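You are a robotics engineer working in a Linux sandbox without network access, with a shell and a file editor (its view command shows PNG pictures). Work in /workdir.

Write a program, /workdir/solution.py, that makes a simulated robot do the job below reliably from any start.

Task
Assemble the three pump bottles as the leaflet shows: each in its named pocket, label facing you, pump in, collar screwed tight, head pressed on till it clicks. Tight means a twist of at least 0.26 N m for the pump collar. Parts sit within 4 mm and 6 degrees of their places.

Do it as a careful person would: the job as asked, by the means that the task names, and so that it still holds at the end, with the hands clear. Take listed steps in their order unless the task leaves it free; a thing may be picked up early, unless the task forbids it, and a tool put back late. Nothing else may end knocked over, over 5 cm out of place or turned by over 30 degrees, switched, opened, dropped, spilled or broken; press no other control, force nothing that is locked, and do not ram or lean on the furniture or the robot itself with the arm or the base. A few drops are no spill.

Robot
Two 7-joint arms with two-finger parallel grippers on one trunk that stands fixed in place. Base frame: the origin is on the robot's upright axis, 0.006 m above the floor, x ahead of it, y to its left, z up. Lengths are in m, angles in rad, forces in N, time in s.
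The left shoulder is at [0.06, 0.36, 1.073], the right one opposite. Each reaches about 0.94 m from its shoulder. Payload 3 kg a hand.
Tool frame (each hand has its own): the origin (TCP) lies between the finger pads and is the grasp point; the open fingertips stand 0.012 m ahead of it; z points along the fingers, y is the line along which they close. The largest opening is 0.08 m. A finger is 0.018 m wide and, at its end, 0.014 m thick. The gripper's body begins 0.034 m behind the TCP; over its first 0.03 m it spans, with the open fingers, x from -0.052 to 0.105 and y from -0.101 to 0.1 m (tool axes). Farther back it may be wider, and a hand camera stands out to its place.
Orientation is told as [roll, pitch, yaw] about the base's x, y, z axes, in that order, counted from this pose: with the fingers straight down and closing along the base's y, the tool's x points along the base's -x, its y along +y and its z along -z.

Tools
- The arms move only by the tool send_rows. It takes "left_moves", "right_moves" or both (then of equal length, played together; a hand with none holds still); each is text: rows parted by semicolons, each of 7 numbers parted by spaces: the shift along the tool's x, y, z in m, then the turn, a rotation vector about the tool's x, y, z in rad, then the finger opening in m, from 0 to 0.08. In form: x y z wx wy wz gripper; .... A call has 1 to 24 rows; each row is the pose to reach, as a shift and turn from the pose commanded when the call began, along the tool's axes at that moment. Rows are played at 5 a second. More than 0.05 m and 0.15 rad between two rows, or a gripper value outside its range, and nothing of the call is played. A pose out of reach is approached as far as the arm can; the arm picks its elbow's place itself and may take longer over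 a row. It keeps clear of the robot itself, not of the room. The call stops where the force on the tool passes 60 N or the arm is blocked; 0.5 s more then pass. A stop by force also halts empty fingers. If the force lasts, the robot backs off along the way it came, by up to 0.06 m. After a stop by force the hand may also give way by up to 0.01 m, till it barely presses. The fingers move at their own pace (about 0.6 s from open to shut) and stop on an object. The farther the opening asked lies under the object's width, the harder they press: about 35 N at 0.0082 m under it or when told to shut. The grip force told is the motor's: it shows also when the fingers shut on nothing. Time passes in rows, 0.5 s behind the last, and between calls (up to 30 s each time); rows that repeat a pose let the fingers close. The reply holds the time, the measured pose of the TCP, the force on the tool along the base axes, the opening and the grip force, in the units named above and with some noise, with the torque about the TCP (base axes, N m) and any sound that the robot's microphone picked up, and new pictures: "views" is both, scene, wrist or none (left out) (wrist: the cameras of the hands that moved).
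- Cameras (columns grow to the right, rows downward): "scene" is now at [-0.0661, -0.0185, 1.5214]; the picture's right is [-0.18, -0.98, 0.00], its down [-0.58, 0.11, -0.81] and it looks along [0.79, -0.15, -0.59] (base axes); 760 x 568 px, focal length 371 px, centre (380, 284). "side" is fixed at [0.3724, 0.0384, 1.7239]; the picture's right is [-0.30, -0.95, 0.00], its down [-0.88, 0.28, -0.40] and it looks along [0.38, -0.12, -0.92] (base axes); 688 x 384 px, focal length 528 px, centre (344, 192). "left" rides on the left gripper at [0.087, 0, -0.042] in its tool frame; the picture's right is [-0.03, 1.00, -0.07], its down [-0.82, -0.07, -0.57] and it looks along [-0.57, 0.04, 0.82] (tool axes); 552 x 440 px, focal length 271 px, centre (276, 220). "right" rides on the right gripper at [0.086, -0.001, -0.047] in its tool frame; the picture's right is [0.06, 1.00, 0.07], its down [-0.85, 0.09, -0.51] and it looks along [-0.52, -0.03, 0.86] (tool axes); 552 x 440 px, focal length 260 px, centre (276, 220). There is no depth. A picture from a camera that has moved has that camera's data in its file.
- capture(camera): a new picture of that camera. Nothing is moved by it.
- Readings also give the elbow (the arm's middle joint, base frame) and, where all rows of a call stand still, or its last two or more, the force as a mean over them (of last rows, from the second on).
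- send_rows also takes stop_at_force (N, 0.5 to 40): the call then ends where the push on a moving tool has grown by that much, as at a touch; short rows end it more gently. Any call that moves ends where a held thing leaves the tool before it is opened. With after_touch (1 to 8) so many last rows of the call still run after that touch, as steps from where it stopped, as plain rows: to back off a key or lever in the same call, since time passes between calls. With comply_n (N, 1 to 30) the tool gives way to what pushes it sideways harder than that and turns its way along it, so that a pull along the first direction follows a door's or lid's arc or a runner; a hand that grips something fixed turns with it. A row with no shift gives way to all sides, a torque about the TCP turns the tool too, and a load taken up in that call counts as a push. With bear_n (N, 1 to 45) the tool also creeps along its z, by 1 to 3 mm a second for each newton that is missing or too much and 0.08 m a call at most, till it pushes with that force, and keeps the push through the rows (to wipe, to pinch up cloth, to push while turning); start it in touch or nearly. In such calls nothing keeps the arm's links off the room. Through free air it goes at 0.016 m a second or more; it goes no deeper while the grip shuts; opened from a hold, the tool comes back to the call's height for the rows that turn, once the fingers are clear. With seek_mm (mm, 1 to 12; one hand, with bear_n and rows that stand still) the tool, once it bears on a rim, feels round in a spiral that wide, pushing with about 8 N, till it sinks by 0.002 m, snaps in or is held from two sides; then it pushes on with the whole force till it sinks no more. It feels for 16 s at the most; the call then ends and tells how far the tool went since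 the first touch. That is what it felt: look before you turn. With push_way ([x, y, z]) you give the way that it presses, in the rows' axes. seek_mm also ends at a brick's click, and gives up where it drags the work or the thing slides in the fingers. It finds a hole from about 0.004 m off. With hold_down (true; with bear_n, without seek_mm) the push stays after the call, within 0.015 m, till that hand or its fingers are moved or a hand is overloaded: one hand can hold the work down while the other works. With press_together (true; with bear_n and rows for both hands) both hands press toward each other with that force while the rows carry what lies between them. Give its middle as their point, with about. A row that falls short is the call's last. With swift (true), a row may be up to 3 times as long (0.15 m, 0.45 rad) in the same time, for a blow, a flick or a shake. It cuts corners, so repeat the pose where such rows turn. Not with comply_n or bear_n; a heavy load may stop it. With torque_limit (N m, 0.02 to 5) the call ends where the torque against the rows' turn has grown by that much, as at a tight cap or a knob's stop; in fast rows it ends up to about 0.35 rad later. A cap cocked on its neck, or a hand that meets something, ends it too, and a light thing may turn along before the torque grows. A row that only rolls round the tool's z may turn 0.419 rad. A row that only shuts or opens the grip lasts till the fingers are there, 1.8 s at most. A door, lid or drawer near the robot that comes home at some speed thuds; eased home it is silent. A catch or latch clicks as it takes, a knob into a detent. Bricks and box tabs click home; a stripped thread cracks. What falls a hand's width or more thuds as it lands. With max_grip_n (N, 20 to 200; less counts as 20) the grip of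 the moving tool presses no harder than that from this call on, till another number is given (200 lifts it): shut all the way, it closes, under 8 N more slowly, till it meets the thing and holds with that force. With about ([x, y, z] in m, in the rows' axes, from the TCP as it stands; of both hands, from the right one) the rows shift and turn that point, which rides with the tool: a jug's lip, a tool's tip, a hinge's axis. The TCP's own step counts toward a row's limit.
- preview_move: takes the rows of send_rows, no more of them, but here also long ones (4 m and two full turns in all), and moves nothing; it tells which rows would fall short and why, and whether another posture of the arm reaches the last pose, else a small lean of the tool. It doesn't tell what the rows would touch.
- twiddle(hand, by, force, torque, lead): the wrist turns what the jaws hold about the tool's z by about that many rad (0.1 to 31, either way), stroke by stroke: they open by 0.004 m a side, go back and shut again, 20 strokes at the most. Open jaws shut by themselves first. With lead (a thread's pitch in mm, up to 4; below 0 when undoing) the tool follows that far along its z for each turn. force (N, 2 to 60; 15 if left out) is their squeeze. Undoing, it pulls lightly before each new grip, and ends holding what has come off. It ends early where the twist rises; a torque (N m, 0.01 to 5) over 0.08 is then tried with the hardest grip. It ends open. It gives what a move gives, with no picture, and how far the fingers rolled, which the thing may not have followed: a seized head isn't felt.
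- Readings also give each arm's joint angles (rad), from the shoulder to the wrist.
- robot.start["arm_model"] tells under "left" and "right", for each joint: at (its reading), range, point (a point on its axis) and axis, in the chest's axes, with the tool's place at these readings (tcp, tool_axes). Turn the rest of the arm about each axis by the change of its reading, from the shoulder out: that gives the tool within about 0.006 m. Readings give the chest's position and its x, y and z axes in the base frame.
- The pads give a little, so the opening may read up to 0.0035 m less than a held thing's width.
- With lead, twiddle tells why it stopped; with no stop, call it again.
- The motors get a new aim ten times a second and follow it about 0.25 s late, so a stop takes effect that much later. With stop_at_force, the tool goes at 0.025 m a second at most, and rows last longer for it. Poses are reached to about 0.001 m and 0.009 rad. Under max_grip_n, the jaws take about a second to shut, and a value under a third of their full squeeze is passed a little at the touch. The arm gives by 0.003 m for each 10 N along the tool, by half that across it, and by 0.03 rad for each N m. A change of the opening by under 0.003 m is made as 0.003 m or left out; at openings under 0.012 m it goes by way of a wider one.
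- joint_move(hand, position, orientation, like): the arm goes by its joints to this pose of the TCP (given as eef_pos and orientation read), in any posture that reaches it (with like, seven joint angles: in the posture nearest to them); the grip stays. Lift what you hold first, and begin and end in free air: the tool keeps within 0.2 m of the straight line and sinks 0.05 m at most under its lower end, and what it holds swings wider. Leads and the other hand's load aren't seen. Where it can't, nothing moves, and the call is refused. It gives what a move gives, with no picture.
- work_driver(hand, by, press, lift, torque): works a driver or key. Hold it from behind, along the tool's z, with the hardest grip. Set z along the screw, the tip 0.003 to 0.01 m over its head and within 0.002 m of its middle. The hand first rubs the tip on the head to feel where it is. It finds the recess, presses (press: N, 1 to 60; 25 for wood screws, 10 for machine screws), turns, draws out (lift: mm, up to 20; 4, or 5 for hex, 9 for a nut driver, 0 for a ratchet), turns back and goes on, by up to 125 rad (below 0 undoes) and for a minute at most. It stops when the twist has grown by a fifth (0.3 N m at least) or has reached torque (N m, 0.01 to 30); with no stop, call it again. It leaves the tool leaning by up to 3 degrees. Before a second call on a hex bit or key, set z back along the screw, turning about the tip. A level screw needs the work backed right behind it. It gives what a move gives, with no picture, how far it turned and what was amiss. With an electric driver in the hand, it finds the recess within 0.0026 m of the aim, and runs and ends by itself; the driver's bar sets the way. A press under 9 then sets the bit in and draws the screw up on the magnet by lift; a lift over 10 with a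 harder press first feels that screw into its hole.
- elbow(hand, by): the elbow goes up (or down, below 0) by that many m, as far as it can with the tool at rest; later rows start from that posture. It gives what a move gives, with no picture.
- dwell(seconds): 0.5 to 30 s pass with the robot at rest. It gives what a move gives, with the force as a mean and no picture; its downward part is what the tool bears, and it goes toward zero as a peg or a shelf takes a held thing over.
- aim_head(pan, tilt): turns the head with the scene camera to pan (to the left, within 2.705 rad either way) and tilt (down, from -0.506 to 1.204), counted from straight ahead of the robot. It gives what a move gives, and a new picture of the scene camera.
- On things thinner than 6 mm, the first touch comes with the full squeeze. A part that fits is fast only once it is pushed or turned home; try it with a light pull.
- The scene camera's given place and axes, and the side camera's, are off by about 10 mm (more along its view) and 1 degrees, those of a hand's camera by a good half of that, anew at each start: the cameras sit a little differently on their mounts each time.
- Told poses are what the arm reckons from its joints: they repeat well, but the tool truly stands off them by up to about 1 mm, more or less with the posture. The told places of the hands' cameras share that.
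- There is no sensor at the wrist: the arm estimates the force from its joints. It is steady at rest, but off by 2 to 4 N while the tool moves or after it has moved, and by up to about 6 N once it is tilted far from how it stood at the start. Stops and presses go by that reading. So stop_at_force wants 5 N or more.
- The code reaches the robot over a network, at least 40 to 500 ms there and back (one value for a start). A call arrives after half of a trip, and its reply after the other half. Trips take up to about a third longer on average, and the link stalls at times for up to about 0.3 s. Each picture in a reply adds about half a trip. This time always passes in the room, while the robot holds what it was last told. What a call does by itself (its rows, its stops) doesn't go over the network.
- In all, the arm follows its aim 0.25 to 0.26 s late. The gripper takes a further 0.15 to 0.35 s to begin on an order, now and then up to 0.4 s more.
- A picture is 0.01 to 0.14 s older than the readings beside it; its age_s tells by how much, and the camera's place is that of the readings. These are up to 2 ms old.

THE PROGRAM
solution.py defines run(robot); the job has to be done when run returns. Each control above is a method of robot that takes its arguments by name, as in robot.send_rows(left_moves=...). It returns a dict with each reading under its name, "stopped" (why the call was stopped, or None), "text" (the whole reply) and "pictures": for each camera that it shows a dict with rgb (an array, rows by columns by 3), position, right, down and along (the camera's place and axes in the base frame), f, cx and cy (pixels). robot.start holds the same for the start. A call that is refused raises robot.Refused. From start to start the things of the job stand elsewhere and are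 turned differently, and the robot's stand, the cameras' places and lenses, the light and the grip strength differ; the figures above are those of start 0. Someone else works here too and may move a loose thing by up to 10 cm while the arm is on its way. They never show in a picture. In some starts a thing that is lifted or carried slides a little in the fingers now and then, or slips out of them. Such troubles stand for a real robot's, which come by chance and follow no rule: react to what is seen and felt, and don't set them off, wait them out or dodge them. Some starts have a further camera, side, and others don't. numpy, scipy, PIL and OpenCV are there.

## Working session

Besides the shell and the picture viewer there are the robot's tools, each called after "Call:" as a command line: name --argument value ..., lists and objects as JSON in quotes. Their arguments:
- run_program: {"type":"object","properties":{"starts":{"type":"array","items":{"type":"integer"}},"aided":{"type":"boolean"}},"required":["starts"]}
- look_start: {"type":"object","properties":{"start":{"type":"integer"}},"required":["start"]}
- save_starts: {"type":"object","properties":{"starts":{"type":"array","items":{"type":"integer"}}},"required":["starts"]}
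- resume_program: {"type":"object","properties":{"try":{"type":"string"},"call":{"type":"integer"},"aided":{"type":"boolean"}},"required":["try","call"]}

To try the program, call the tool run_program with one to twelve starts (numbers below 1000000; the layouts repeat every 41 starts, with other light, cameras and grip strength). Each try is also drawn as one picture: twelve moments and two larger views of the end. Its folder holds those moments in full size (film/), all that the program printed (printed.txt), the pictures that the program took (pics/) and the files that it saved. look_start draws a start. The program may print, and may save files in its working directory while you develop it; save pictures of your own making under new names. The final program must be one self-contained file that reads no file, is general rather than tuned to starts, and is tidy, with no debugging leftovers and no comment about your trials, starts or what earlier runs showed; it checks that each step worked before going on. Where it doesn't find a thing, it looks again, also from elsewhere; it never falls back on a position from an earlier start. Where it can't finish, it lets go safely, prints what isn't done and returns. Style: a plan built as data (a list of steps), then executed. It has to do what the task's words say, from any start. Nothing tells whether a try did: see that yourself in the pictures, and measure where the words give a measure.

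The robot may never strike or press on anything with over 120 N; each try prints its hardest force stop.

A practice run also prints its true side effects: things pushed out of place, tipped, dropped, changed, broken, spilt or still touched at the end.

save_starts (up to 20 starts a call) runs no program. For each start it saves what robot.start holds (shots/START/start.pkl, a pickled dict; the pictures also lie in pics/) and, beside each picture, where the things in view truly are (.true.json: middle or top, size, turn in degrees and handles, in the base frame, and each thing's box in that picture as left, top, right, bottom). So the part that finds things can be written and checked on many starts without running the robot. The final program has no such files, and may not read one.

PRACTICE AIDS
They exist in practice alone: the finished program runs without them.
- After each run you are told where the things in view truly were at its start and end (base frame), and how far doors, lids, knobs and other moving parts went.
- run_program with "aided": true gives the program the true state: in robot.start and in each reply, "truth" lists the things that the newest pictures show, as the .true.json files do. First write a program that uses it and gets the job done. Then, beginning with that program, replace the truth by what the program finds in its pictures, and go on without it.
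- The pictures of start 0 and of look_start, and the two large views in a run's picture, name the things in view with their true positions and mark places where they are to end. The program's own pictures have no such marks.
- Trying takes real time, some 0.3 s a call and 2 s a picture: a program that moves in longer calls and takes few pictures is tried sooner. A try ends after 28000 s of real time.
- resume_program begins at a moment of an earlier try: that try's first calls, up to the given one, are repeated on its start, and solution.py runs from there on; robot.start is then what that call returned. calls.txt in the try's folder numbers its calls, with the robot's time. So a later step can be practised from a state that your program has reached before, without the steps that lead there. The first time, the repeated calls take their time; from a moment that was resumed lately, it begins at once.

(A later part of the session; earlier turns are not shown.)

```bash
cd /workdir && wc -l src/* && cat src/70_job.py
```

```text
  110 src/10_geometry.py
  148 src/15_shapes.py
   45 src/16_parts.py
  227 src/20_arm.py
  213 src/30_vision.py
  287 src/40_bench.py
  309 src/50_plan.py
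  240 src/60_hands.py
  324 src/70_job.py
 1903 total


# ---------------------------------------------------------------- the steps of the job

STROKE, FREE_THREAD = 2.35, 10.0
LEAST_TWIST, TIGHT_ENOUGH, TIGHT = 0.26, 0.40, 0.48
STIFFNESS = 3600
SEAT_HEIGHTS = {"pump": BOTTLE_TOP, "collar": BOTTLE_TOP - COLLAR_LOOSE, "head": BOTTLE_TOP + STEM_TOP - HEAD_DEPTH}


class Job(Hands):
    def __init__(self, robot):
        super().__init__(robot)
        self.viewpoints = itertools.cycle([(0, 0, 0), (0.04, 0.05, -0.04), (-0.03, -0.05, 0.03), (0.06, -0.03, 0.02)])
        self.chosen, self.turned = {}, dict.fromkeys(ROW, 0.0)

    def survey(self):
        bench = self.bench = Bench()
        offset, views = next(self.viewpoints), []
        for arm, sides in ((self.right, (-0.05, -0.3)), (self.left, (0.18, 0.45))):
            arm.balance, arm.mount_error, arm.opening = None, np.zeros(6), WIDE_OPEN
            for side in sides:
                self.travel(arm, tool_pose(np.add((0.62, side, 1.1), offset), lean=-0.15))
                views.append(arm.picture())
        views.sort(key=lambda view: view.eye[1])
        bench.find_holder(views)
        bench.find_parts(views[2:], views[:2])
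        bench.map_table(views)
        bottles = [thing for thing in bench.things if thing.kind == "bottle"]
        among_bottles = np.mean([bottle.at for bottle in bottles], axis=0) + 0.06 * Z
        views += self.look(among_bottles, (-1.1, 0, 1.1), arms=[self.left])
        views += self.look(bench.holder.at, (0.5,), arms=[self.right])
        views += self.look(bench.tray.at + 0.06 * Z, yaw_of(bench.tray.pose) + np.array([2.4, 1.5]), 0.25,
                           arms=[self.right])
        bench.calibrate(views, 0.03)
        bench.map_table(views)
        bench.set_height(self.touch_table(), views)
        bench.bottle_spots = np.array([bottle.at for bottle in bottles])
        for thing in (bench.holder, *bottles):
            self.find_front(thing, views)

    def touch_table(self):
        """The table's height, from a light touch of the shut fingers on a bare spot."""
        bench, arm = self.bench, self.right
        spots = GROUND[bench.room > 0.03][::5] + bench.table * Z
        for spot in spots[np.argsort(norm(spots - bench.holder.at + 0.15 * X + 0.1 * Y))]:
            tool = tool_pose(spot + FINGERTIP * Z)
            if path_cost(bench, arm, rising(shifted(tool, 0.012 * Z), 0.05), 0, ()) < 0.15:
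                arm.opening = 0.0
                self.travel(arm, shifted(tool, 0.02 * Z))
                if arm.feel(shifted(tool, -0.012 * Z), force=6, step=0.002) and arm.is_at(tool, 0.008):
                    arm.send([STILL] * 6, bear_n=7)
                    height = arm.pose[2, 3] - FINGERTIP
                    arm.move(shifted(tool, HOVER * Z))
                    return height
                break
        raise Trouble("the table was not felt where it is seen")

    def face_holder(self):
        bench = self.bench
        place = next((place for place in holder_places(bench, self.left, self.right)[:40]
                      if plan_transfer(bench, self.arms, bench.holder, Seat(None, place))), None)
        if place is None:
            raise Trouble("there is no room to turn the holder")
        if place is not bench.holder.pose:
            self.bring(bench.holder, Seat(None, place))
        views = self.look_from_front(bench.holder.at)
        bench.holder.lost = not bench.spot(bench.holder, views)
        evidence, bench.order = bench.read_plates(views)
        if bench.holder.lost or evidence[0] <= 0:
            self.find(bench.holder)
            raise Trouble("the name plates are not to be seen in front")

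    def look_from_front(self, target, azimuths=(0,)):
        return self.look(target, np.add(azimuths, wrap(yaw_of(self.bench.holder.pose) - FACING_ROBOT)), pitch=0.75)

    def bring(self, part, seat, stopovers=2):
        """Get a part onto its seat, if need be by way of other places."""
        if seat.support and part.lost and apart(part.pose, seat.pose) < 0.02:
            part.rests_on = seat.support
            if not self.sits(part, seat, self.look_from_front(seat.pose[:3, 3], (0.5, -0.5))):
                part.rests_on = None
        if seat.support and part.rests_on is seat.support:
            return
        try:
            self.take(part, seat)
            self.deliver()
        except OutOfReach:
            stop = stopovers and part.shape.tip and plan_stopover(self.bench, self.arms, part, seat)
            if not stop:
                raise
            was_lying = part.lying
            self.take(part, stop)
            self.deliver()
            part.lost = was_lying
            self.bring(part, seat, stopovers - 1)

    def bottle_at(self, place):
        return self.bench.named(f"{self.bench.order[ROW.index(place)]} bottle")

    def seat_bottle(self, place):
        bench, bottle = self.bench, self.bottle_at(place)
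        self.bring(bottle, Seat(bench.holder, bench.pocket(place)))
        views = self.look_from_front(bottle.at + 0.05 * Z)
        bench.spot(bench.holder, views)
        self.find_front(bottle, views)
        if abs(yaw_of(inverse(bench.holder.pose) @ bottle.pose)) > 0.1:
            bottle.rests_on = None
            raise Trouble("the label does not face the front")

    def seat_for(self, kind, place):
        return Seat(self.bottle_at(place), pose(self.bench.scale * SEAT_HEIGHTS[kind] * Z))

    def mount(self, kind, place):
        """Put the handiest loose part of a kind on a bottle."""
        bench, seat = self.bench, self.seat_for(kind, place)
        part = self.chosen.get((kind, place))
        if part is None or not (part.lost or part.rests_on is seat.support):
            self.chosen[kind, place] = None
            costs = {part: getattr(plan_transfer(bench, self.arms, part, seat), "cost", np.inf)
                     for part in bench.things if part.kind == kind and part not in self.chosen.values()}
            part = self.chosen[kind, place] = min(costs, key=costs.get)
            if kind == "collar" and costs[part] > AWKWARD:
                with contextlib.suppress(OutOfReach):
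                    self.rake(part, place)
                self.deliver()
        self.bring(part, seat)

    def rake(self, collar, place):
        """Draw a collar away from the rack with the tube of a pump."""
        bench, pump = self.bench, self.chosen["pump", place]
        goal = rake_goal(bench, self.arms, collar, self.seat_for("collar", place))
        plan_rake(bench, self.right, inverse(tool_pose(PUMP_GRIP * Z)), collar, goal)
        arm = self.take(pump, self.seat_for("pump", place), [self.right])
        outside, over, *stroke = plan_rake(bench, arm, arm.held_pose, collar, goal)
        self.travel(arm, outside)
        arm.move(over, step=0.015)
        view, planned = arm.picture(), collar.at - pump.to_base(-TUBE_LENGTH * Z)
        bench.spot_in_hand(arm, view)
        if bench.spot(collar, [view]):
            change = collar.at - pump.to_base(-TUBE_LENGTH * Z) - planned
            arm.settle(shifted(over, change))
            arm.move(*(shifted(corner, change) for corner in stroke), step=0.006)
        arm.move(outside, step=0.015)
        collar.pose, collar.failed_grips = pose(goal), ()
        collar.lost = not bench.spot(collar, [arm.picture()])

    def screw_collar(self, place):
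        bench, bottle, collar = self.bench, self.bottle_at(place), self.chosen["collar", place]
        height = (BOTTLE_TOP + STEM_TOP) * bench.scale - 0.029
        sunk = min(COLLAR_LOOSE + THREAD_PITCH * self.turned[place] / (2 * np.pi), COLLAR_TIGHT)
        collar.pose = bottle.pose @ pose(bench.scale * (BOTTLE_TOP - sunk) * Z)
        sweep = np.linspace(STROKE / 2, -STROKE / 2, 5)
        arm, yaw = min(itertools.product(self.arms, yaw_of(bench.holder.pose) + np.array([0, np.pi])),
                       key=lambda way: 0.3 * way[0].is_at(way[0].home) + way[0].strain(
                           np.array([tool_pose(bottle.at + height * Z, way[1] + turn) for turn in sweep])).max())
        arm.opening = COLLAR_WIDTH * bench.scale + 0.01
        self.travel(arm, tool_pose(bottle.at + (height + 0.055) * Z, yaw + STROKE / 2))
        view = arm.picture()
        if not (bench.spot(bench.holder, [view]) and bench.spot(bottle, [view])):
            self.find(bench.holder)
            raise Trouble("the holder is not where it was")
        start = tool_pose(bottle.at + height * Z, yaw + STROKE / 2)
        arm.settle(shifted(start, 0.05 * Z))
        arm.reach(start, collar.name)
        idle = []
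        for _ in range(12):
            arm.grip(COLLAR_WIDTH * bench.scale, collar.name)
            idle.append(arm.twist)
            self.turned[place] += STROKE
            if self.turned[place] < FREE_THREAD:
                tight = self.run_down(arm, idle)
            else:
                tight = self.tighten(arm, np.median(idle))
            if tight:
                self.let_go(arm, collar, Seat(bottle, pose(bench.scale * (BOTTLE_TOP - COLLAR_TIGHT) * Z)))
                return
            arm.release()
            arm.roll_to(start)
        raise Trouble("the collar does not get tight")

    @staticmethod
    def run_down(arm, idle):
        """One brisk stroke along the free part of the thread."""
        rows = [((0.002 + THREAD_PITCH * turn / (2 * np.pi)) * Z, turn * Z) for turn in np.linspace(0, STROKE, 9)]
        arm.send([*rows, (rows[-1][0] - rows[0][0], rows[-1][1])], torque_limit=0.6)
        idle.append(arm.twist)

    def tighten(self, arm, idle):
        """Turn in small steps, bearing down so that the holder stays; tells whether the twist reached its measure.

        A holder that is seen to turn along is borne down on harder, and turned back in the end.
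        """
        holder = self.bench.holder
        turned, twists, stops, drags, placed = 0, [0] * 6, 0, 0, holder.pose
        bearing_down = [(press / STIFFNESS * Z, 0 * Z) for press in (15, 25, 35)]
        arm.send(bearing_down)
        while turned < STROKE and drags < 2 and np.mean(twists[-3:]) < TIGHT and np.mean(twists[-6:]) < TIGHT_ENOUGH:
            seated = drags or np.mean(twists[-4:]) > 0.15 or np.mean(twists[-2:]) > 0.15 or twists[-1] > 0.22
            press = min(50 if drags else 40, arm.reading("finger_force")) if seated else 27
            missing = press - arm.reading("ft_force")[2]
            step = 0.1 if not seated else 0.035 if missing < 7 else 0.01
            if arm.send([(np.clip(missing / STIFFNESS, -0.004, 0.004) * Z, step * Z)]):
                stops += 1
                if stops > 2 or arm.send(bearing_down):
                    raise Trouble("the hand was stopped on the collar")
            turned += step
            twists.append(arm.twist - idle)
            if len(twists) % 3 == 0:
                drags += self.holder_turn(arm, holder.pose) < -0.045
        arm.send([(0 * Z, -0.015 * Z)] * 5, bear_n=1)
        dragged = -self.holder_turn(arm, placed)
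        if dragged > 0.05:
            arm.send([(0 * Z, -turn * Z) for turn in np.linspace(0, dragged + 0.03, 10)])
        return turned < STROKE and np.mean(twists[-3:]) > LEAST_TWIST

    def holder_turn(self, arm, since):
        """How far a new picture shows the holder turned from an earlier pose."""
        self.bench.spot(self.bench.holder, [arm.picture()], least=0.85 * SEEN)
        return yaw_of(inverse(since) @ self.bench.holder.pose)

    def press_head(self, place):
        """Press a head home and level with the shut fingertips, and feel its height."""
        bench, head, seat = self.bench, self.chosen["head", place], self.seat_for("head", place)
        top = seat.pose[:3, 3] + (HEAD_TOP * bench.scale + FINGERTIP) * Z
        ways = [(arm, tool_pose(top, yaw_of(seat.pose) - FACING_ROBOT, lean)) for arm in self.arms for lean in LEANS]
        arm, tool = min(ways, key=lambda way: strain_cost(way[0].strain(shifted(way[1], 0.03 * Z)))
                        + way[0].is_at(way[0].home) + 30 * tilt_of(way[1] @ FINGERS_DOWN))
        arm.opening = 0.0
        self.travel(arm, shifted(tool, 0.03 * Z))
        arm.move(shifted(tool, 0.012 * Z), step=0.01)
        for step in (0.002, 0.003):
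            arm.feel(shifted(tool, -0.004 * Z))
            arm.shove(step)
            proud = arm.pose[2, 3] - top[2]
            if proud < 0.003:
                break
        arm.move(shifted(tool, 0.03 * Z), step=0.01)
        if abs(proud) > 0.003 or not self.sits(head, seat, [arm.picture()]):
            raise Trouble("the head does not go home")

    def aim_spout(self, place):
        """Turn a head on its stem, if its spout does not point to the front."""
        head, seat, size = self.chosen["head", place], self.seat_for("head", place), self.bench.scale
        tool = tool_pose(HEAD_GRIP * size * Z, -FACING_ROBOT)
        for _ in range(3):
            if abs(yaw_of(inverse(seat.pose) @ head.pose)) < 0.05:
                return
            arm = min(self.arms, key=lambda arm: arm.strain(seat.pose @ tool) + 0.3 * arm.is_at(arm.home))
            arm.opening = HEAD_WIDTH * size + 0.012
            self.travel(arm, shifted(head.pose @ tool, 0.04 * Z))
            arm.reach(head.pose @ tool, head.name)
            arm.grip(HEAD_WIDTH * size, head.name)
            arm.move(seat.pose @ tool)
            self.let_go(arm, head, seat)
        raise Trouble("the spout does not turn to the front")

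    def inspect(self):
        """See the whole set from two sides: the spouts in front, and every part in its place."""
        bench = self.bench
        views = self.look_from_front(bench.holder.at + 0.09 * Z, (0.5, -0.5))
        if not bench.spot(bench.holder, views):
            self.find(bench.holder)
            raise Trouble("the holder is not where it was")
        for place in ROW:
            head, seat = self.chosen["head", place], self.seat_for("head", place)
            if self.sits(head, seat, views) and abs(yaw_of(inverse(seat.pose) @ head.pose)) > 0.07:
                self.aim_spout(place)
                raise Trouble("a spout had to be turned")
        for part in bench.load(bench.holder):
            seen = fitted(part, part.pose, views, bench.things, FLOATING)
            if part.shape is not PUMP and (seen.agreement < SEEN or norm(seen.at - part.at) > 0.004):
                raise Trouble(f"the {part.name} does not sit as it should")


@dataclass(frozen=True)
class Step:
    what: str
    action: object
    arguments: tuple = ()
    any_order: bool = False


POCKETS = dict(zip(ROW, ("left", "middle", "right")))
PLAN = [Step("look over the table", Job.survey),
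        Step("set the holder with its name plates to the front", Job.face_holder),
        *(Step(f"stand the {POCKETS[place]} bottle in its pocket", Job.seat_bottle, (place,), any_order=True)
          for place in ROW[::-1]),
        *(Step(f"put the {POCKETS[place]} pump in", Job.mount, ("pump", place)) for place in ROW),
        *(step for place in ROW for step in (
            Step(f"lay the {POCKETS[place]} collar on", Job.mount, ("collar", place)),
            Step(f"screw the {POCKETS[place]} collar tight", Job.screw_collar, (place,)))),
        *(step for place in ROW for step in (
            Step(f"put the {POCKETS[place]} head on", Job.mount, ("head", place)),
            Step(f"press the {POCKETS[place]} head home", Job.press_head, (place,)),
            Step(f"point the {POCKETS[place]} spout to the front", Job.aim_spout, (place,)))),
        Step("check the finished set", Job.inspect)]
ATTEMPTS = 5


def carry_out(job, step):
    """Try a step, and again after a trouble; tells whether it was done."""
    for _ in range(ATTEMPTS):
        try:
            job.catch_up()
            step.action(job, *step.arguments)
            job.left.wary = job.right.wary = False
            return True
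        except Trouble as trouble:
            print(f"Trying to {step.what}: {trouble}.")
            job.back_off()
    return False


def run(robot):
    job, undone = Job(robot), list(PLAN)
    while undone:
        due = list(itertools.takewhile(lambda step: step.any_order, undone)) or undone[:1]
        done = next((step for step in due if carry_out(job, step)), None)
        if done is None:
            break
        undone.remove(done)
    job.withdraw()
    print(f"Not done: {'; '.join(step.what for step in undone)}." if undone else "The three bottles are assembled.")
```

```bash
cd /workdir && cat src/10_geometry.py src/20_arm.py src/30_vision.py
```

```text
"""Assemble three pump bottles in a stone holder.

The holder is set down with its name plates toward the robot. Then, as on the leaflet, come the
bottles, the pumps, the collars and the heads. Everything is found with the hand cameras, by
fitting the outlines of the parts to the pictures. Lengths are in m, angles in rad.
"""
import contextlib
import copy
import functools
import itertools
from dataclasses import dataclass, field, replace

import cv2
import numpy as np
from scipy import linalg, ndimage
from scipy.spatial.distance import cdist
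from scipy.spatial.transform import Rotation


class Trouble(Exception):
    """A step did not work; it may be tried again."""


class OutOfReach(Trouble):
    """No hand can take a part from where it is."""


# ---------------------------------------------------------------- poses (4 x 4 matrices)

X, Y, Z = np.eye(3)
ALL_ROUND = np.arange(24) * np.pi / 12


def pose(at=(0, 0, 0), turn=(0, 0, 0)):
    """The pose with this origin and this rotation vector."""
    result = np.eye(4)
    result[:3, :3] = cv2.Rodrigues(np.asarray(turn, float))[0]
    result[:3, 3] = at
    return result


def upright(x, y, z, yaw=0.0):
    return pose((x, y, z), yaw * Z)


def shifted(frame, by):
    return pose(by) @ frame


def inverse(frame):
    return np.linalg.inv(frame)


def carry(frame, points):
    return np.asarray(points) @ frame[:3, :3].T + frame[:3, 3]


def turn_of(frame):
    return Rotation.from_matrix(frame[:3, :3]).as_rotvec()


def yaw_of(frame):
    return np.arctan2(frame[1, 0] - frame[0, 1], frame[0, 0] + frame[1, 1])


def tilt_of(frame):
    return np.arccos(np.clip(frame[2, 2], -1, 1))


def apart(first, second):
    """Horizontal distance of two poses."""
    return np.hypot(*(first[:2, 3] - second[:2, 3]))


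def wrap(angle, period=2 * np.pi):
    return (angle + period / 2) % period - period / 2


def norm(vectors):
    return np.linalg.norm(vectors, axis=-1)


def unit(vectors):
    return vectors / np.maximum(norm(vectors), 1e-9)[..., None]


def dot(first, second):
    return np.sum(first * second, axis=-1)


def level(angle):
    """Horizontal unit vectors."""
    return np.stack([np.cos(angle), np.sin(angle), np.zeros_like(angle)], axis=-1)


def angle_between(first, second):
    return np.arctan2(norm(np.cross(first, second)), dot(first, second))


def swing(start, end):
    """The shortest rotation vector from one direction to another."""
    return unit(np.cross(start, end)) * angle_between(start, end)


FINGERS_DOWN = pose(turn=np.pi * Y)


def tool_pose(at, yaw=0.0, lean=0.0):
    """Fingers down at a point; a positive lean lowers the camera's side of the hand."""
    return pose(at, yaw * Z) @ pose(turn=-lean * Y) @ FINGERS_DOWN


# ---------------------------------------------------------------- one arm

WIDE_OPEN = 0.08
ROWS_PER_CALL, ROWS_TO_NOTICE_SLIP = 24, 4
STILL = (np.zeros(3), np.zeros(3))


class Arm:
    """Moves one hand to poses in the base frame and knows what it can reach."""

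    def __init__(self, robot, side):
        self.robot, self.side, self.reply = robot, side, robot.start
        self.sign = 1 if side == "left" else -1
        self.home, self.gate = (tool_pose((ahead, 0.42 * self.sign, 1.1)) for ahead in (0.42, 0.56))
        self.opening = min(self.width, WIDE_OPEN)
        self.aim = self.pose
        self.held = self.held_pose = self.transfer = None
        self.wary = False

        model = robot.start["arm_model"][side]
        joints, tcp = np.array(model["point"]), np.array(model["tcp"])
        tool_z = np.array(model["tool_axes"])[2]
        self.shoulder = joints[0] + robot.start["chest position"]
        self.upper_arm = norm(joints[3] - joints[0])
        self.forearm = norm(joints[5] - joints[3])
        self.hand_length = (tcp - joints[5]) @ tool_z
        self.wrist_offset = norm(np.cross(tcp - joints[5], tool_z))
        self.roll_middle = self.sign * np.mean(model["range"][6])
        self.roll_span = np.ptp(model["range"][6]) / 2

        self.told_mount = inverse(self.pose) @ camera_pose(robot.start["pictures"][side])
        self.mount_error = np.zeros(6)
        self.balance = None

    def reading(self, name):
        return np.array(self.reply[f"{self.side}_{name}"], float)

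    @property
    def pose(self):
        turn = Rotation.from_euler("xyz", self.reading("orientation")).as_rotvec()
        return pose(self.reading("eef_pos"), turn) @ FINGERS_DOWN

    @property
    def width(self):
        return float(self.reading("width"))

    @property
    def twist(self):
        """The torque against a clockwise turn about the upright."""
        return self.reading("moment")[2]

    @property
    def mount(self):
        """The camera's pose in the tool frame."""
        return self.told_mount @ pose(self.mount_error[:3], self.mount_error[3:])

    def strain(self, poses):
        """How near tool poses are to the arm's limits, elbow up: 0 is easy, over 1 impossible."""
        tool_x, tool_y, tool_z, tcp = (poses[..., :3, column] for column in range(4))
        neck = tcp - self.hand_length * tool_z
        toward = self.shoulder - neck
        wrist = neck + self.wrist_offset * unit(toward - dot(toward, tool_z)[..., None] * tool_z)
        span = norm(wrist - self.shoulder)
        along = unit(wrist - self.shoulder)
        ahead = (span ** 2 + self.upper_arm ** 2 - self.forearm ** 2) / (2 * span)
        rise = np.sqrt(np.maximum(self.upper_arm ** 2 - ahead ** 2, 0))
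        elbow = self.shoulder + ahead[..., None] * along + rise[..., None] * unit(Z - along[..., 2:] * along)
        roll = np.arctan2(dot(elbow - neck, tool_y), dot(elbow - neck, tool_x))
        forearm = neck - elbow
        strains = [1 - (self.upper_arm + self.forearm - 0.004 - span) / 0.035,
                   1 - (span - 0.27) / 0.05,
                   1 - (self.roll_span - 0.25 - abs(wrap(roll - self.roll_middle))) / 0.6,
                   1 - (angle_between(forearm, tool_z) - 0.3) / 0.3,
                   1 - (2.0 - angle_between(np.cross(forearm, tool_z), np.cross(Z, forearm))) / 0.4,
                   1 - (1.3 - angle_between(tool_z, -Z)) / 0.4]
        return np.maximum(np.max(strains, axis=0), 0)

    def attitude(self, frame):
        """Split a tool pose into its tilt and its yaw, the yaw unwound into the wrist's range."""
        tilt = swing(-Z, frame[:3, 2])
        yaw = yaw_of(pose(turn=-tilt) @ frame @ inverse(FINGERS_DOWN))
        middle = self.easy_yaw(frame[:3, 3])
        return tilt, middle + wrap(yaw - middle)

    def easy_yaw(self, at):
        """The yaw that leaves the wrist in the middle of its range."""
        return self.bearing(at) + self.roll_middle

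    def bearing(self, at):
        return np.arctan2(at[1] - self.shoulder[1], at[0] - self.shoulder[0])

    def line(self, start, goal, step=0.04, turn=0.14):
        """Poses along a straight line, turning the way that the wrist allows."""
        (tilt0, yaw0), (tilt1, yaw1) = self.attitude(start), self.attitude(goal)
        shift = goal[:3, 3] - start[:3, 3]
        angle = np.hypot(abs(yaw1 - yaw0) + norm(np.cross(tilt0, tilt1)) / 2, norm(tilt1 - tilt0))
        count = max(1, int(np.ceil(max(norm(shift) / step, angle / turn))))
        return [pose(start[:3, 3] + part * shift, tilt0 + part * (tilt1 - tilt0))
                @ tool_pose((0, 0, 0), yaw0 + part * (yaw1 - yaw0))
                for part in np.arange(1, count + 1) / count]

    def lines(self, corners, step=0.04, turn=0.14):
        """Poses along straight lines, with a short rest at each corner."""
        return [each for start, goal in zip(corners, corners[1:])
                for each in (*self.line(start, goal, step, turn), goal)][:-1]

    def send(self, rows, **options):
        """Play rows of (shift, turn) in the tool's axes; returns why they stopped, or None."""
        text = "; ".join(" ".join(f"{value:.5f}" for value in (*shift, *turn, self.opening))
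                         for shift, turn in rows)
        try:
            self.reply = self.robot.send_rows(**{f"{self.side}_moves": text}, **options)
        except self.robot.Refused as refusal:
            raise Trouble(f"a move was refused ({refusal})") from refusal
        path = np.array([self.aim @ pose(*row) for row in (STILL, *rows)])
        self.follow_aim(pose(*rows[-1]), not self.reply["stopped"] and "bear_n" not in options)
        if self.held is not None:
            held = self.held
            held.pose = self.pose @ self.held_pose
            if self.width < 0.002 or self.reading("finger_force") < 3:
                reached = norm(path[:, :3, 3] - self.pose[:3, 3]).argmin()
                held.pose = path[max(reached - ROWS_TO_NOTICE_SLIP, 0)] @ self.held_pose
                self.held, held.lost = None, True
                raise Trouble(f"the {held.name} slipped out of the fingers")
        return self.reply["stopped"]

    def follow_aim(self, played, as_asked):
        """Keep an estimate of the commanded pose, from which the next rows count."""
        error = inverse(self.pose) @ self.aim @ played
        trust = 0.6 * (as_asked and self.is_at(self.aim @ played))
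        self.aim = self.pose @ pose(trust * ramp(norm(played[:3, 3]), 0.3, 0) * error[:3, 3], trust * turn_of(error))

    def play(self, poses, **options):
        while poses:
            back = inverse(self.aim)
            rows = [((back @ each)[:3, 3], turn_of(back @ each)) for each in poses[:ROWS_PER_CALL]]
            rows = rows[:1] + list(itertools.takewhile(lambda row: norm(row[1]) < 2.9, rows[1:]))
            poses = poses[len(rows):]
            stopped = self.send(rows, **options)
            if stopped:
                return stopped
        return None

    def is_at(self, goal, within=0.008):
        error = inverse(goal) @ self.pose
        return norm(error[:3, 3]) < within and norm(turn_of(error)) < 10 * within

    def move(self, *goals, step=0.04):
        """Go through free air by straight lines; once the hand has been stopped, slowly and by touch."""
        stopped = self.play(self.lines((self.pose, *goals), step), **({"stop_at_force": 15} if self.wary else {}))
        self.wary |= bool(stopped)
        if stopped or not self.is_at(goals[-1]):
            raise Trouble(f"the {self.side} hand did not get to its place ({stopped or 'it fell short'})")

    def settle(self, goal):
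        """Go to a pose nearby and take out what is left of the error."""
        for within in (0.0006, 0.0008, 0.001):
            if not self.is_at(goal, within):
                self.move(goal, step=0.01)

    def feel(self, goal, force=8, step=0.005):
        """Go toward a pose till the hand touches something; tells whether it did.

        The force estimate jumps as the arm sets off, so a light touch right at the start is tried again.
        """
        start = self.pose
        stopped = self.play(self.line(start, goal, step), stop_at_force=force)
        if stopped and force < 10 and self.is_at(start, 0.001):
            stopped = self.play(self.line(start, goal, step), stop_at_force=force)
        return bool(stopped)

    def reach(self, goal, name):
        """Bring the open fingers around a thing, by touch."""
        if all(self.feel(goal) and not self.is_at(goal, 0.002) for _ in range(2)):
            raise Trouble(f"the fingers met something on their way to the {name}")

    def seek(self):
        """Bear down lightly and feel round for a hole."""
        self.send([STILL] * 4, bear_n=6, seek_mm=4, push_way=[float(value) for value in -self.pose[2, :3]])

    def shove(self, step):
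        """Press down hard, slanting against the arm's outward give; tells whether a click was heard."""
        here = self.pose
        self.feel(shifted(here, -0.047 * (Z + 0.1 * level(self.bearing(here[:3, 3])))), 40, step)
        return "snap" in str(self.reply.get("heard"))

    def roll_to(self, goal):
        """Turn the empty hand briskly about its own axis, and go on to a pose close by."""
        angle = self.attitude(self.aim)[1] - self.attitude(goal)[1]
        turns = np.linspace(0, angle, int(abs(angle) / 0.4) + 2)[1:]
        if self.play([self.aim @ pose(turn=turn * Z) for turn in turns] + [goal]) or not self.is_at(goal):
            raise Trouble(f"the {self.side} hand cannot turn back")

    def grip(self, width, name):
        self.opening = 0.0
        self.send([STILL])
        if not -0.006 < self.width - width < 0.003:
            raise Trouble(f"the fingers did not close on the {name}")

    def release(self):
        self.held, self.opening = None, min(self.width + 0.026, WIDE_OPEN)
        self.send([STILL])

    def fold(self):
        """Go home from the gate by the joints, so that the elbow does not swing out to the side."""
        in_one_plane = self.reading("joint angles") * (0, 1, 0, 1, 0, 1, 0)
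        try:
            self.reply = self.robot.joint_move(hand=self.side, position=self.home[:3, 3].tolist(),
                                               orientation=[0.0, 0.0, 0.0], like=in_one_plane.tolist())
        except self.robot.Refused:
            self.move(self.home, step=0.01)
        self.aim = self.pose

    def keep_elbow_up(self):
        sag = self.shoulder[2] + 0.08 - self.reading("elbow")[2]
        if sag > 0 and self.strain(self.pose) < 0.2:
            self.reply = self.robot.elbow(hand=self.side, by=float(sag + 0.1))

    def picture(self):
        return View(self, self.robot.capture(camera=self.side)["pictures"][self.side])


def camera_pose(picture):
    axes = np.stack([picture["right"], picture["down"], picture["along"]], axis=1)
    return pose(picture["position"], Rotation.from_matrix(axes).as_rotvec())

# ---------------------------------------------------------------- pictures

TABLE_GREEN = np.float32([108, 126, 100])


def ramp(values, none, full):
    return np.clip((values - none) / (full - none), 0, 1)


def tints(colours):
    """How much redder and how much bluer than green the colours are, and how light."""
    red, green, blue = np.moveaxis(np.log((np.maximum(colours, 0) + 8) / 108), -1, 0)
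    return red - green, blue - green, np.maximum(np.maximum(red, green), blue)


def paints_of(colours):
    """How much the colours look like each of the paints; a difference of 1 is a clear one."""
    red, blue, light = tints(colours)
    lit, brown = ramp(light, -1.0, -0.25), ramp(red + 0.25 * blue, 0.25, 0.5)
    likeness = {"plain": 0 * lit, "black": -light / 0.7, "brown": brown,
                "pale": lit * ramp(red, -0.15, -0.03) * ramp(np.hypot(red, blue), 0.55, 0.25),
                "wood": lit * ramp(red, 0.0, 0.12) * ramp(red - blue, 0.25, 0.5),
                "brass": (1 - brown) * ramp(red, -0.15, 0.0) * ramp(blue, -0.35, -1.0),
                "green": ramp(red, -0.2, -0.42) * ramp(blue, 0.0, -0.15),
                "blue": ramp(red, 0.05, -0.2) * ramp(blue, 0.0, 0.3)}
    return np.stack([likeness[paint] for paint in PAINTS], axis=-1)


def table_colour(image):
    """The colour of the table, which is the greenest large thing in an overview."""
    red, _, light = tints(image)
    lit = light > np.percentile(light, 30)
    return np.median(image[lit & (red < np.percentile(red[lit], 20))], axis=0)


def edge_directions(image):
    """At each pixel, the direction across the edge as a doubled angle; its length tells how clear it is."""
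    across, down = (cv2.Sobel(np.sqrt(image + 10), -1, *order) for order in ((1, 0), (0, 1)))
    cosine, sine, energy = (cv2.GaussianBlur(product.sum(axis=2), (0, 0), 0.8)
                            for product in (across ** 2 - down ** 2, 2 * across * down, across ** 2 + down ** 2))
    return (cosine + 1j * sine) / (energy + np.percentile(energy, 40) + 1e-3)


class View:
    """A picture of a hand camera, and where it was taken."""

    def __init__(self, arm, picture):
        self.arm = arm
        self.tool = camera_pose(picture) @ inverse(arm.told_mount)
        self.focal, self.middle = picture["f"], np.array([picture["cx"], picture["cy"]]) - 0.5
        self.image = cv2.GaussianBlur(np.float32(picture["rgb"]), (0, 0), 0.7)
        if arm.balance is None:
            arm.balance = TABLE_GREEN / table_colour(self.image)
        self.image *= arm.balance
        self.clear = np.pad(np.ones(self.image.shape[:2], np.uint8)[3:-3, 3:-3], 3)
        for prism in fingers_at(round(arm.width, 3)):
            pixels = self.project(carry(self.tool, prism.centre + 1.12 * (prism.edges["point"] - prism.centre)))
            cv2.fillConvexPoly(self.clear, cv2.convexHull(np.int32(pixels)), 0)
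        self.paints = np.where(self.clear[..., None], paints_of(self.image), np.nan).astype(np.float32)
        self.directions = edge_directions(self.image)

    @property
    def camera(self):
        return self.tool @ self.arm.mount

    @property
    def eye(self):
        return self.camera[:3, 3]

    def project(self, points):
        local = carry(inverse(self.camera), points)
        return self.focal * local[..., :2] / np.maximum(local[..., 2:], 1e-3) + self.middle

    def cells(self, pixels):
        """Row and column of pixels; those outside the picture fall on its masked border."""
        return tuple(np.clip(pixels[..., 1 - axis] + 0.5, 0, size - 1).astype(int)
                     for axis, size in enumerate(self.clear.shape))

    def colours(self, points):
        return self.image[self.cells(self.project(points))]

    def sees(self, points, things):
        seen, eye = self.clear[self.cells(self.project(points))] > 0, self.eye
        for thing in things:
            if seen.any():
                seen[seen] = ~thing.hides(eye, points[seen])
        return seen

    def edges(self, thing, things):
        """The part of a thing's outline that is in view."""
        edges = thing.outline(self.eye)
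        return edges[self.sees(edges["point"], [other for other in things if other.name != thing.name])]

    def across(self, points, directions):
        """Pixels of points on edges, and the picture's directions across the edges."""
        pixels = self.project(points)
        return pixels, unit(self.project(points + 1e-4 * directions) - pixels)[..., ::-1] * (1, -1)

    def nearest_steps(self, pixels, normals, spread):
        """How far along each normal the likeliest step of colour lies, and how clear it is."""
        offsets = np.arange(-np.ceil(2.5 * spread) - 1.5, np.ceil(2.5 * spread) + 1.6, 0.5)
        profiles = cv2.remap(self.image, np.float32(pixels[:, None] + offsets[:, None] * normals[:, None]), None,
                             cv2.INTER_CUBIC, borderMode=cv2.BORDER_REPLICATE)
        slopes = norm(profiles[:, 2:] - profiles[:, :-2]) / np.sqrt(4 * profiles.mean(axis=(1, 2)) + 40)[:, None]
        before, peak, after = slopes[:, :-2], slopes[:, 1:-1], slopes[:, 2:]
        places = offsets[2:-2] + 0.25 * (after - before) / np.maximum(2 * peak - before - after, 1e-6)
        merit = np.where((peak >= before) & (peak > after), peak * np.exp(-0.5 * (offsets[2:-2] / spread) ** 2), 0)
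        best = np.arange(len(pixels)), merit.argmax(axis=1)
        return np.where(merit[best] > 0, places[best], 0), merit[best] ** 2 / (merit[best] ** 2 + 1)

    def contrasts(self, edges, shifts=np.zeros(3), narrow=1.0):
        """For shifted edges, how much more of their paint lies just inside them than just outside."""
        outward = narrow * edges["margin"][:, None] * unit(np.cross(edges["direction"], self.eye - edges["point"]))
        inner, outer = (self.paints[(*self.cells(self.project(edges["point"] + side * outward + shifts[..., None, :])),
                                     edges["paint"])] for side in SIDES)
        return np.clip(np.nan_to_num(inner - outer), -1, 1)


def fit(moving, views, things, slack, shared=(0, 0), mounts=(0, 0), spreads=(4, 3, 2, 1.5, 1, 1), guides=None):
    """Move things till their outlines lie on the pictures' edges, or on those of their guides.

    The columns of slack are the shifts and turns by which each may be off; shared tells the same for
    their common height and scale, and mounts for the cameras' shift and turn on the hands.
    """
    arms = list(dict.fromkeys(view.arm for view in views))
    slacks = linalg.block_diag(*shared, *[slack] * len(moving), *np.tile(np.repeat(mounts, 3), len(arms)))
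    gone = np.linalg.pinv(slacks) @ np.concatenate([np.zeros(2 + 6 * len(moving)), *(arm.mount_error for arm in arms)])
    outlines, first_cameras = {}, {view: view.camera for view in views}
    for count, spread in enumerate(spreads):
        matrix, pull = np.eye(len(slacks)), -gone
        for thing, view in guides or itertools.product(moving, views):
            if count % 3 == 0:
                edges = view.edges(thing, things)
                outlines[thing, view] = thing.to_own(edges["point"]), edges["direction"]
            own_points, directions = outlines[thing, view]
            if len(own_points) < 6:
                continue
            points, camera = thing.to_base(own_points), view.camera
            pixels, normals = view.across(points, directions)
            if guides:
                aims = carry(camera @ inverse(first_cameras[view]), guides[thing, view].to_base(own_points))
                misses, weights = dot(view.project(aims) - pixels, normals), 1
            else:
                misses, weights = view.nearest_steps(pixels, normals, spread)
            local, levers = carry(inverse(camera), points), points - thing.at
            seen_rate = np.column_stack([view.focal * normals, dot(view.middle - pixels, normals)]) / local[:, 2:]
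            rate = seen_rate @ camera[:3, :3].T
            first, mount = 2 + 6 * moving.index(thing), 2 + 6 * (len(moving) + arms.index(view.arm))
            columns = np.r_[0:2, first:first + 6, mount:mount + 6]
            rates = np.column_stack([rate[:, 2], dot(rate, levers), rate, np.cross(levers, rate),
                                     -seen_rate, -np.cross(local, seen_rate)]) @ slacks[np.ix_(columns, columns)]
            weights = weights / (0.25 * spread ** 2 + misses ** 2)
            matrix[np.ix_(columns, columns)] += (rates.T * weights) @ rates
            pull[columns] += (rates.T * weights) @ misses
        step = np.linalg.solve(matrix, pull)
        gone, change = gone + step, slacks @ step
        twists = change[2:].reshape(-1, 6)
        for thing, twist in zip(moving, twists):
            thing.pose = pose(thing.at + twist[:3] + change[0] * Z, twist[3:]) @ shifted(thing.pose, -thing.at)
            thing.scale *= 1 + change[1]
        for arm, twist in zip(arms, twists[len(moving):]):
            arm.mount_error = arm.mount_error + twist


def agreement(thing, views, things, by_paint=0.25):
    """How well the pictures show a thing at its pose, from 0 to 1, by its edges and by its paints."""
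    matches, contrasts = [], []
    for view in views:
        edges = view.edges(thing, things)
        pixels, normals = view.across(edges["point"], edges["direction"])
        matches.extend((view.directions[view.cells(pixels)] * (normals @ (1, -1j)) ** 2).real)
        contrasts.extend(view.contrasts(edges[edges["paint"] > 0], narrow=0.6))
    match, contrast = (max(sum(values), 0) / (len(values) + 5) for values in (matches, contrasts))
    return match ** (1 - by_paint) * contrast ** by_paint


def fitted(thing, frame, views, things, slack):
    """The sighting of a thing that begins with a guess at its pose."""
    seen = replace(thing, pose=frame)
    fit([seen], views, things, slack, spreads=(6, 5, 4, 3, 3, 2, 1.5, 1, 1))
    seen.agreement = agreement(seen, views, things)
    return seen


def best_first(sightings):
    return sorted(sightings, key=lambda seen: -seen.agreement)


def search(thing, views, things, stances, reach, slack, tries=3):
    """Sightings of a thing within a horizontal reach of some poses, the best first."""
    count = int(np.ceil(reach / thing.shape.grain))
    steps = thing.shape.grain * np.arange(-count, count + 1)
    shifts = steps[:, None, None] * X + steps[:, None] * Y
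    strips = np.array_split(np.arange(len(steps)), int(np.ceil(reach / 0.08)))
    scores = np.zeros((len(stances), len(steps), len(steps)))
    for (index, stance), view, rows, columns in itertools.product(enumerate(stances), views, strips, strips):
        tile = np.ix_(rows, columns)
        middle = shifts[tile].mean(axis=(0, 1))
        edges = replace(thing, pose=shifted(stance, middle)).outline(view.eye)
        edges = edges[edges["paint"] > 0]
        edges = edges[np.linspace(0, len(edges) - 1, 40).astype(int)]
        scores[index][tile] += view.contrasts(edges, shifts[tile] - middle).mean(axis=-1)
    best = scores.max(axis=0)
    peaks = np.argwhere((best == ndimage.maximum_filter(best, 5)) & (best > 0.25 * best.max()))
    sightings = []
    for peak in sorted(peaks, key=lambda peak: -best[tuple(peak)])[:tries]:
        around = norm(shifts - shifts[tuple(peak)]) < 2 * thing.shape.grain
        nearby = scores[:, around]
        guesses = [shifted(stances[index], shifts[around][nearby[index].argmax()])
                   for index in np.argsort(-nearby.max(axis=1))[:6]]
        sightings.append(best_first(fitted(thing, guess, views, things, slack) for guess in guesses)[0])
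    return best_first(sightings)
```

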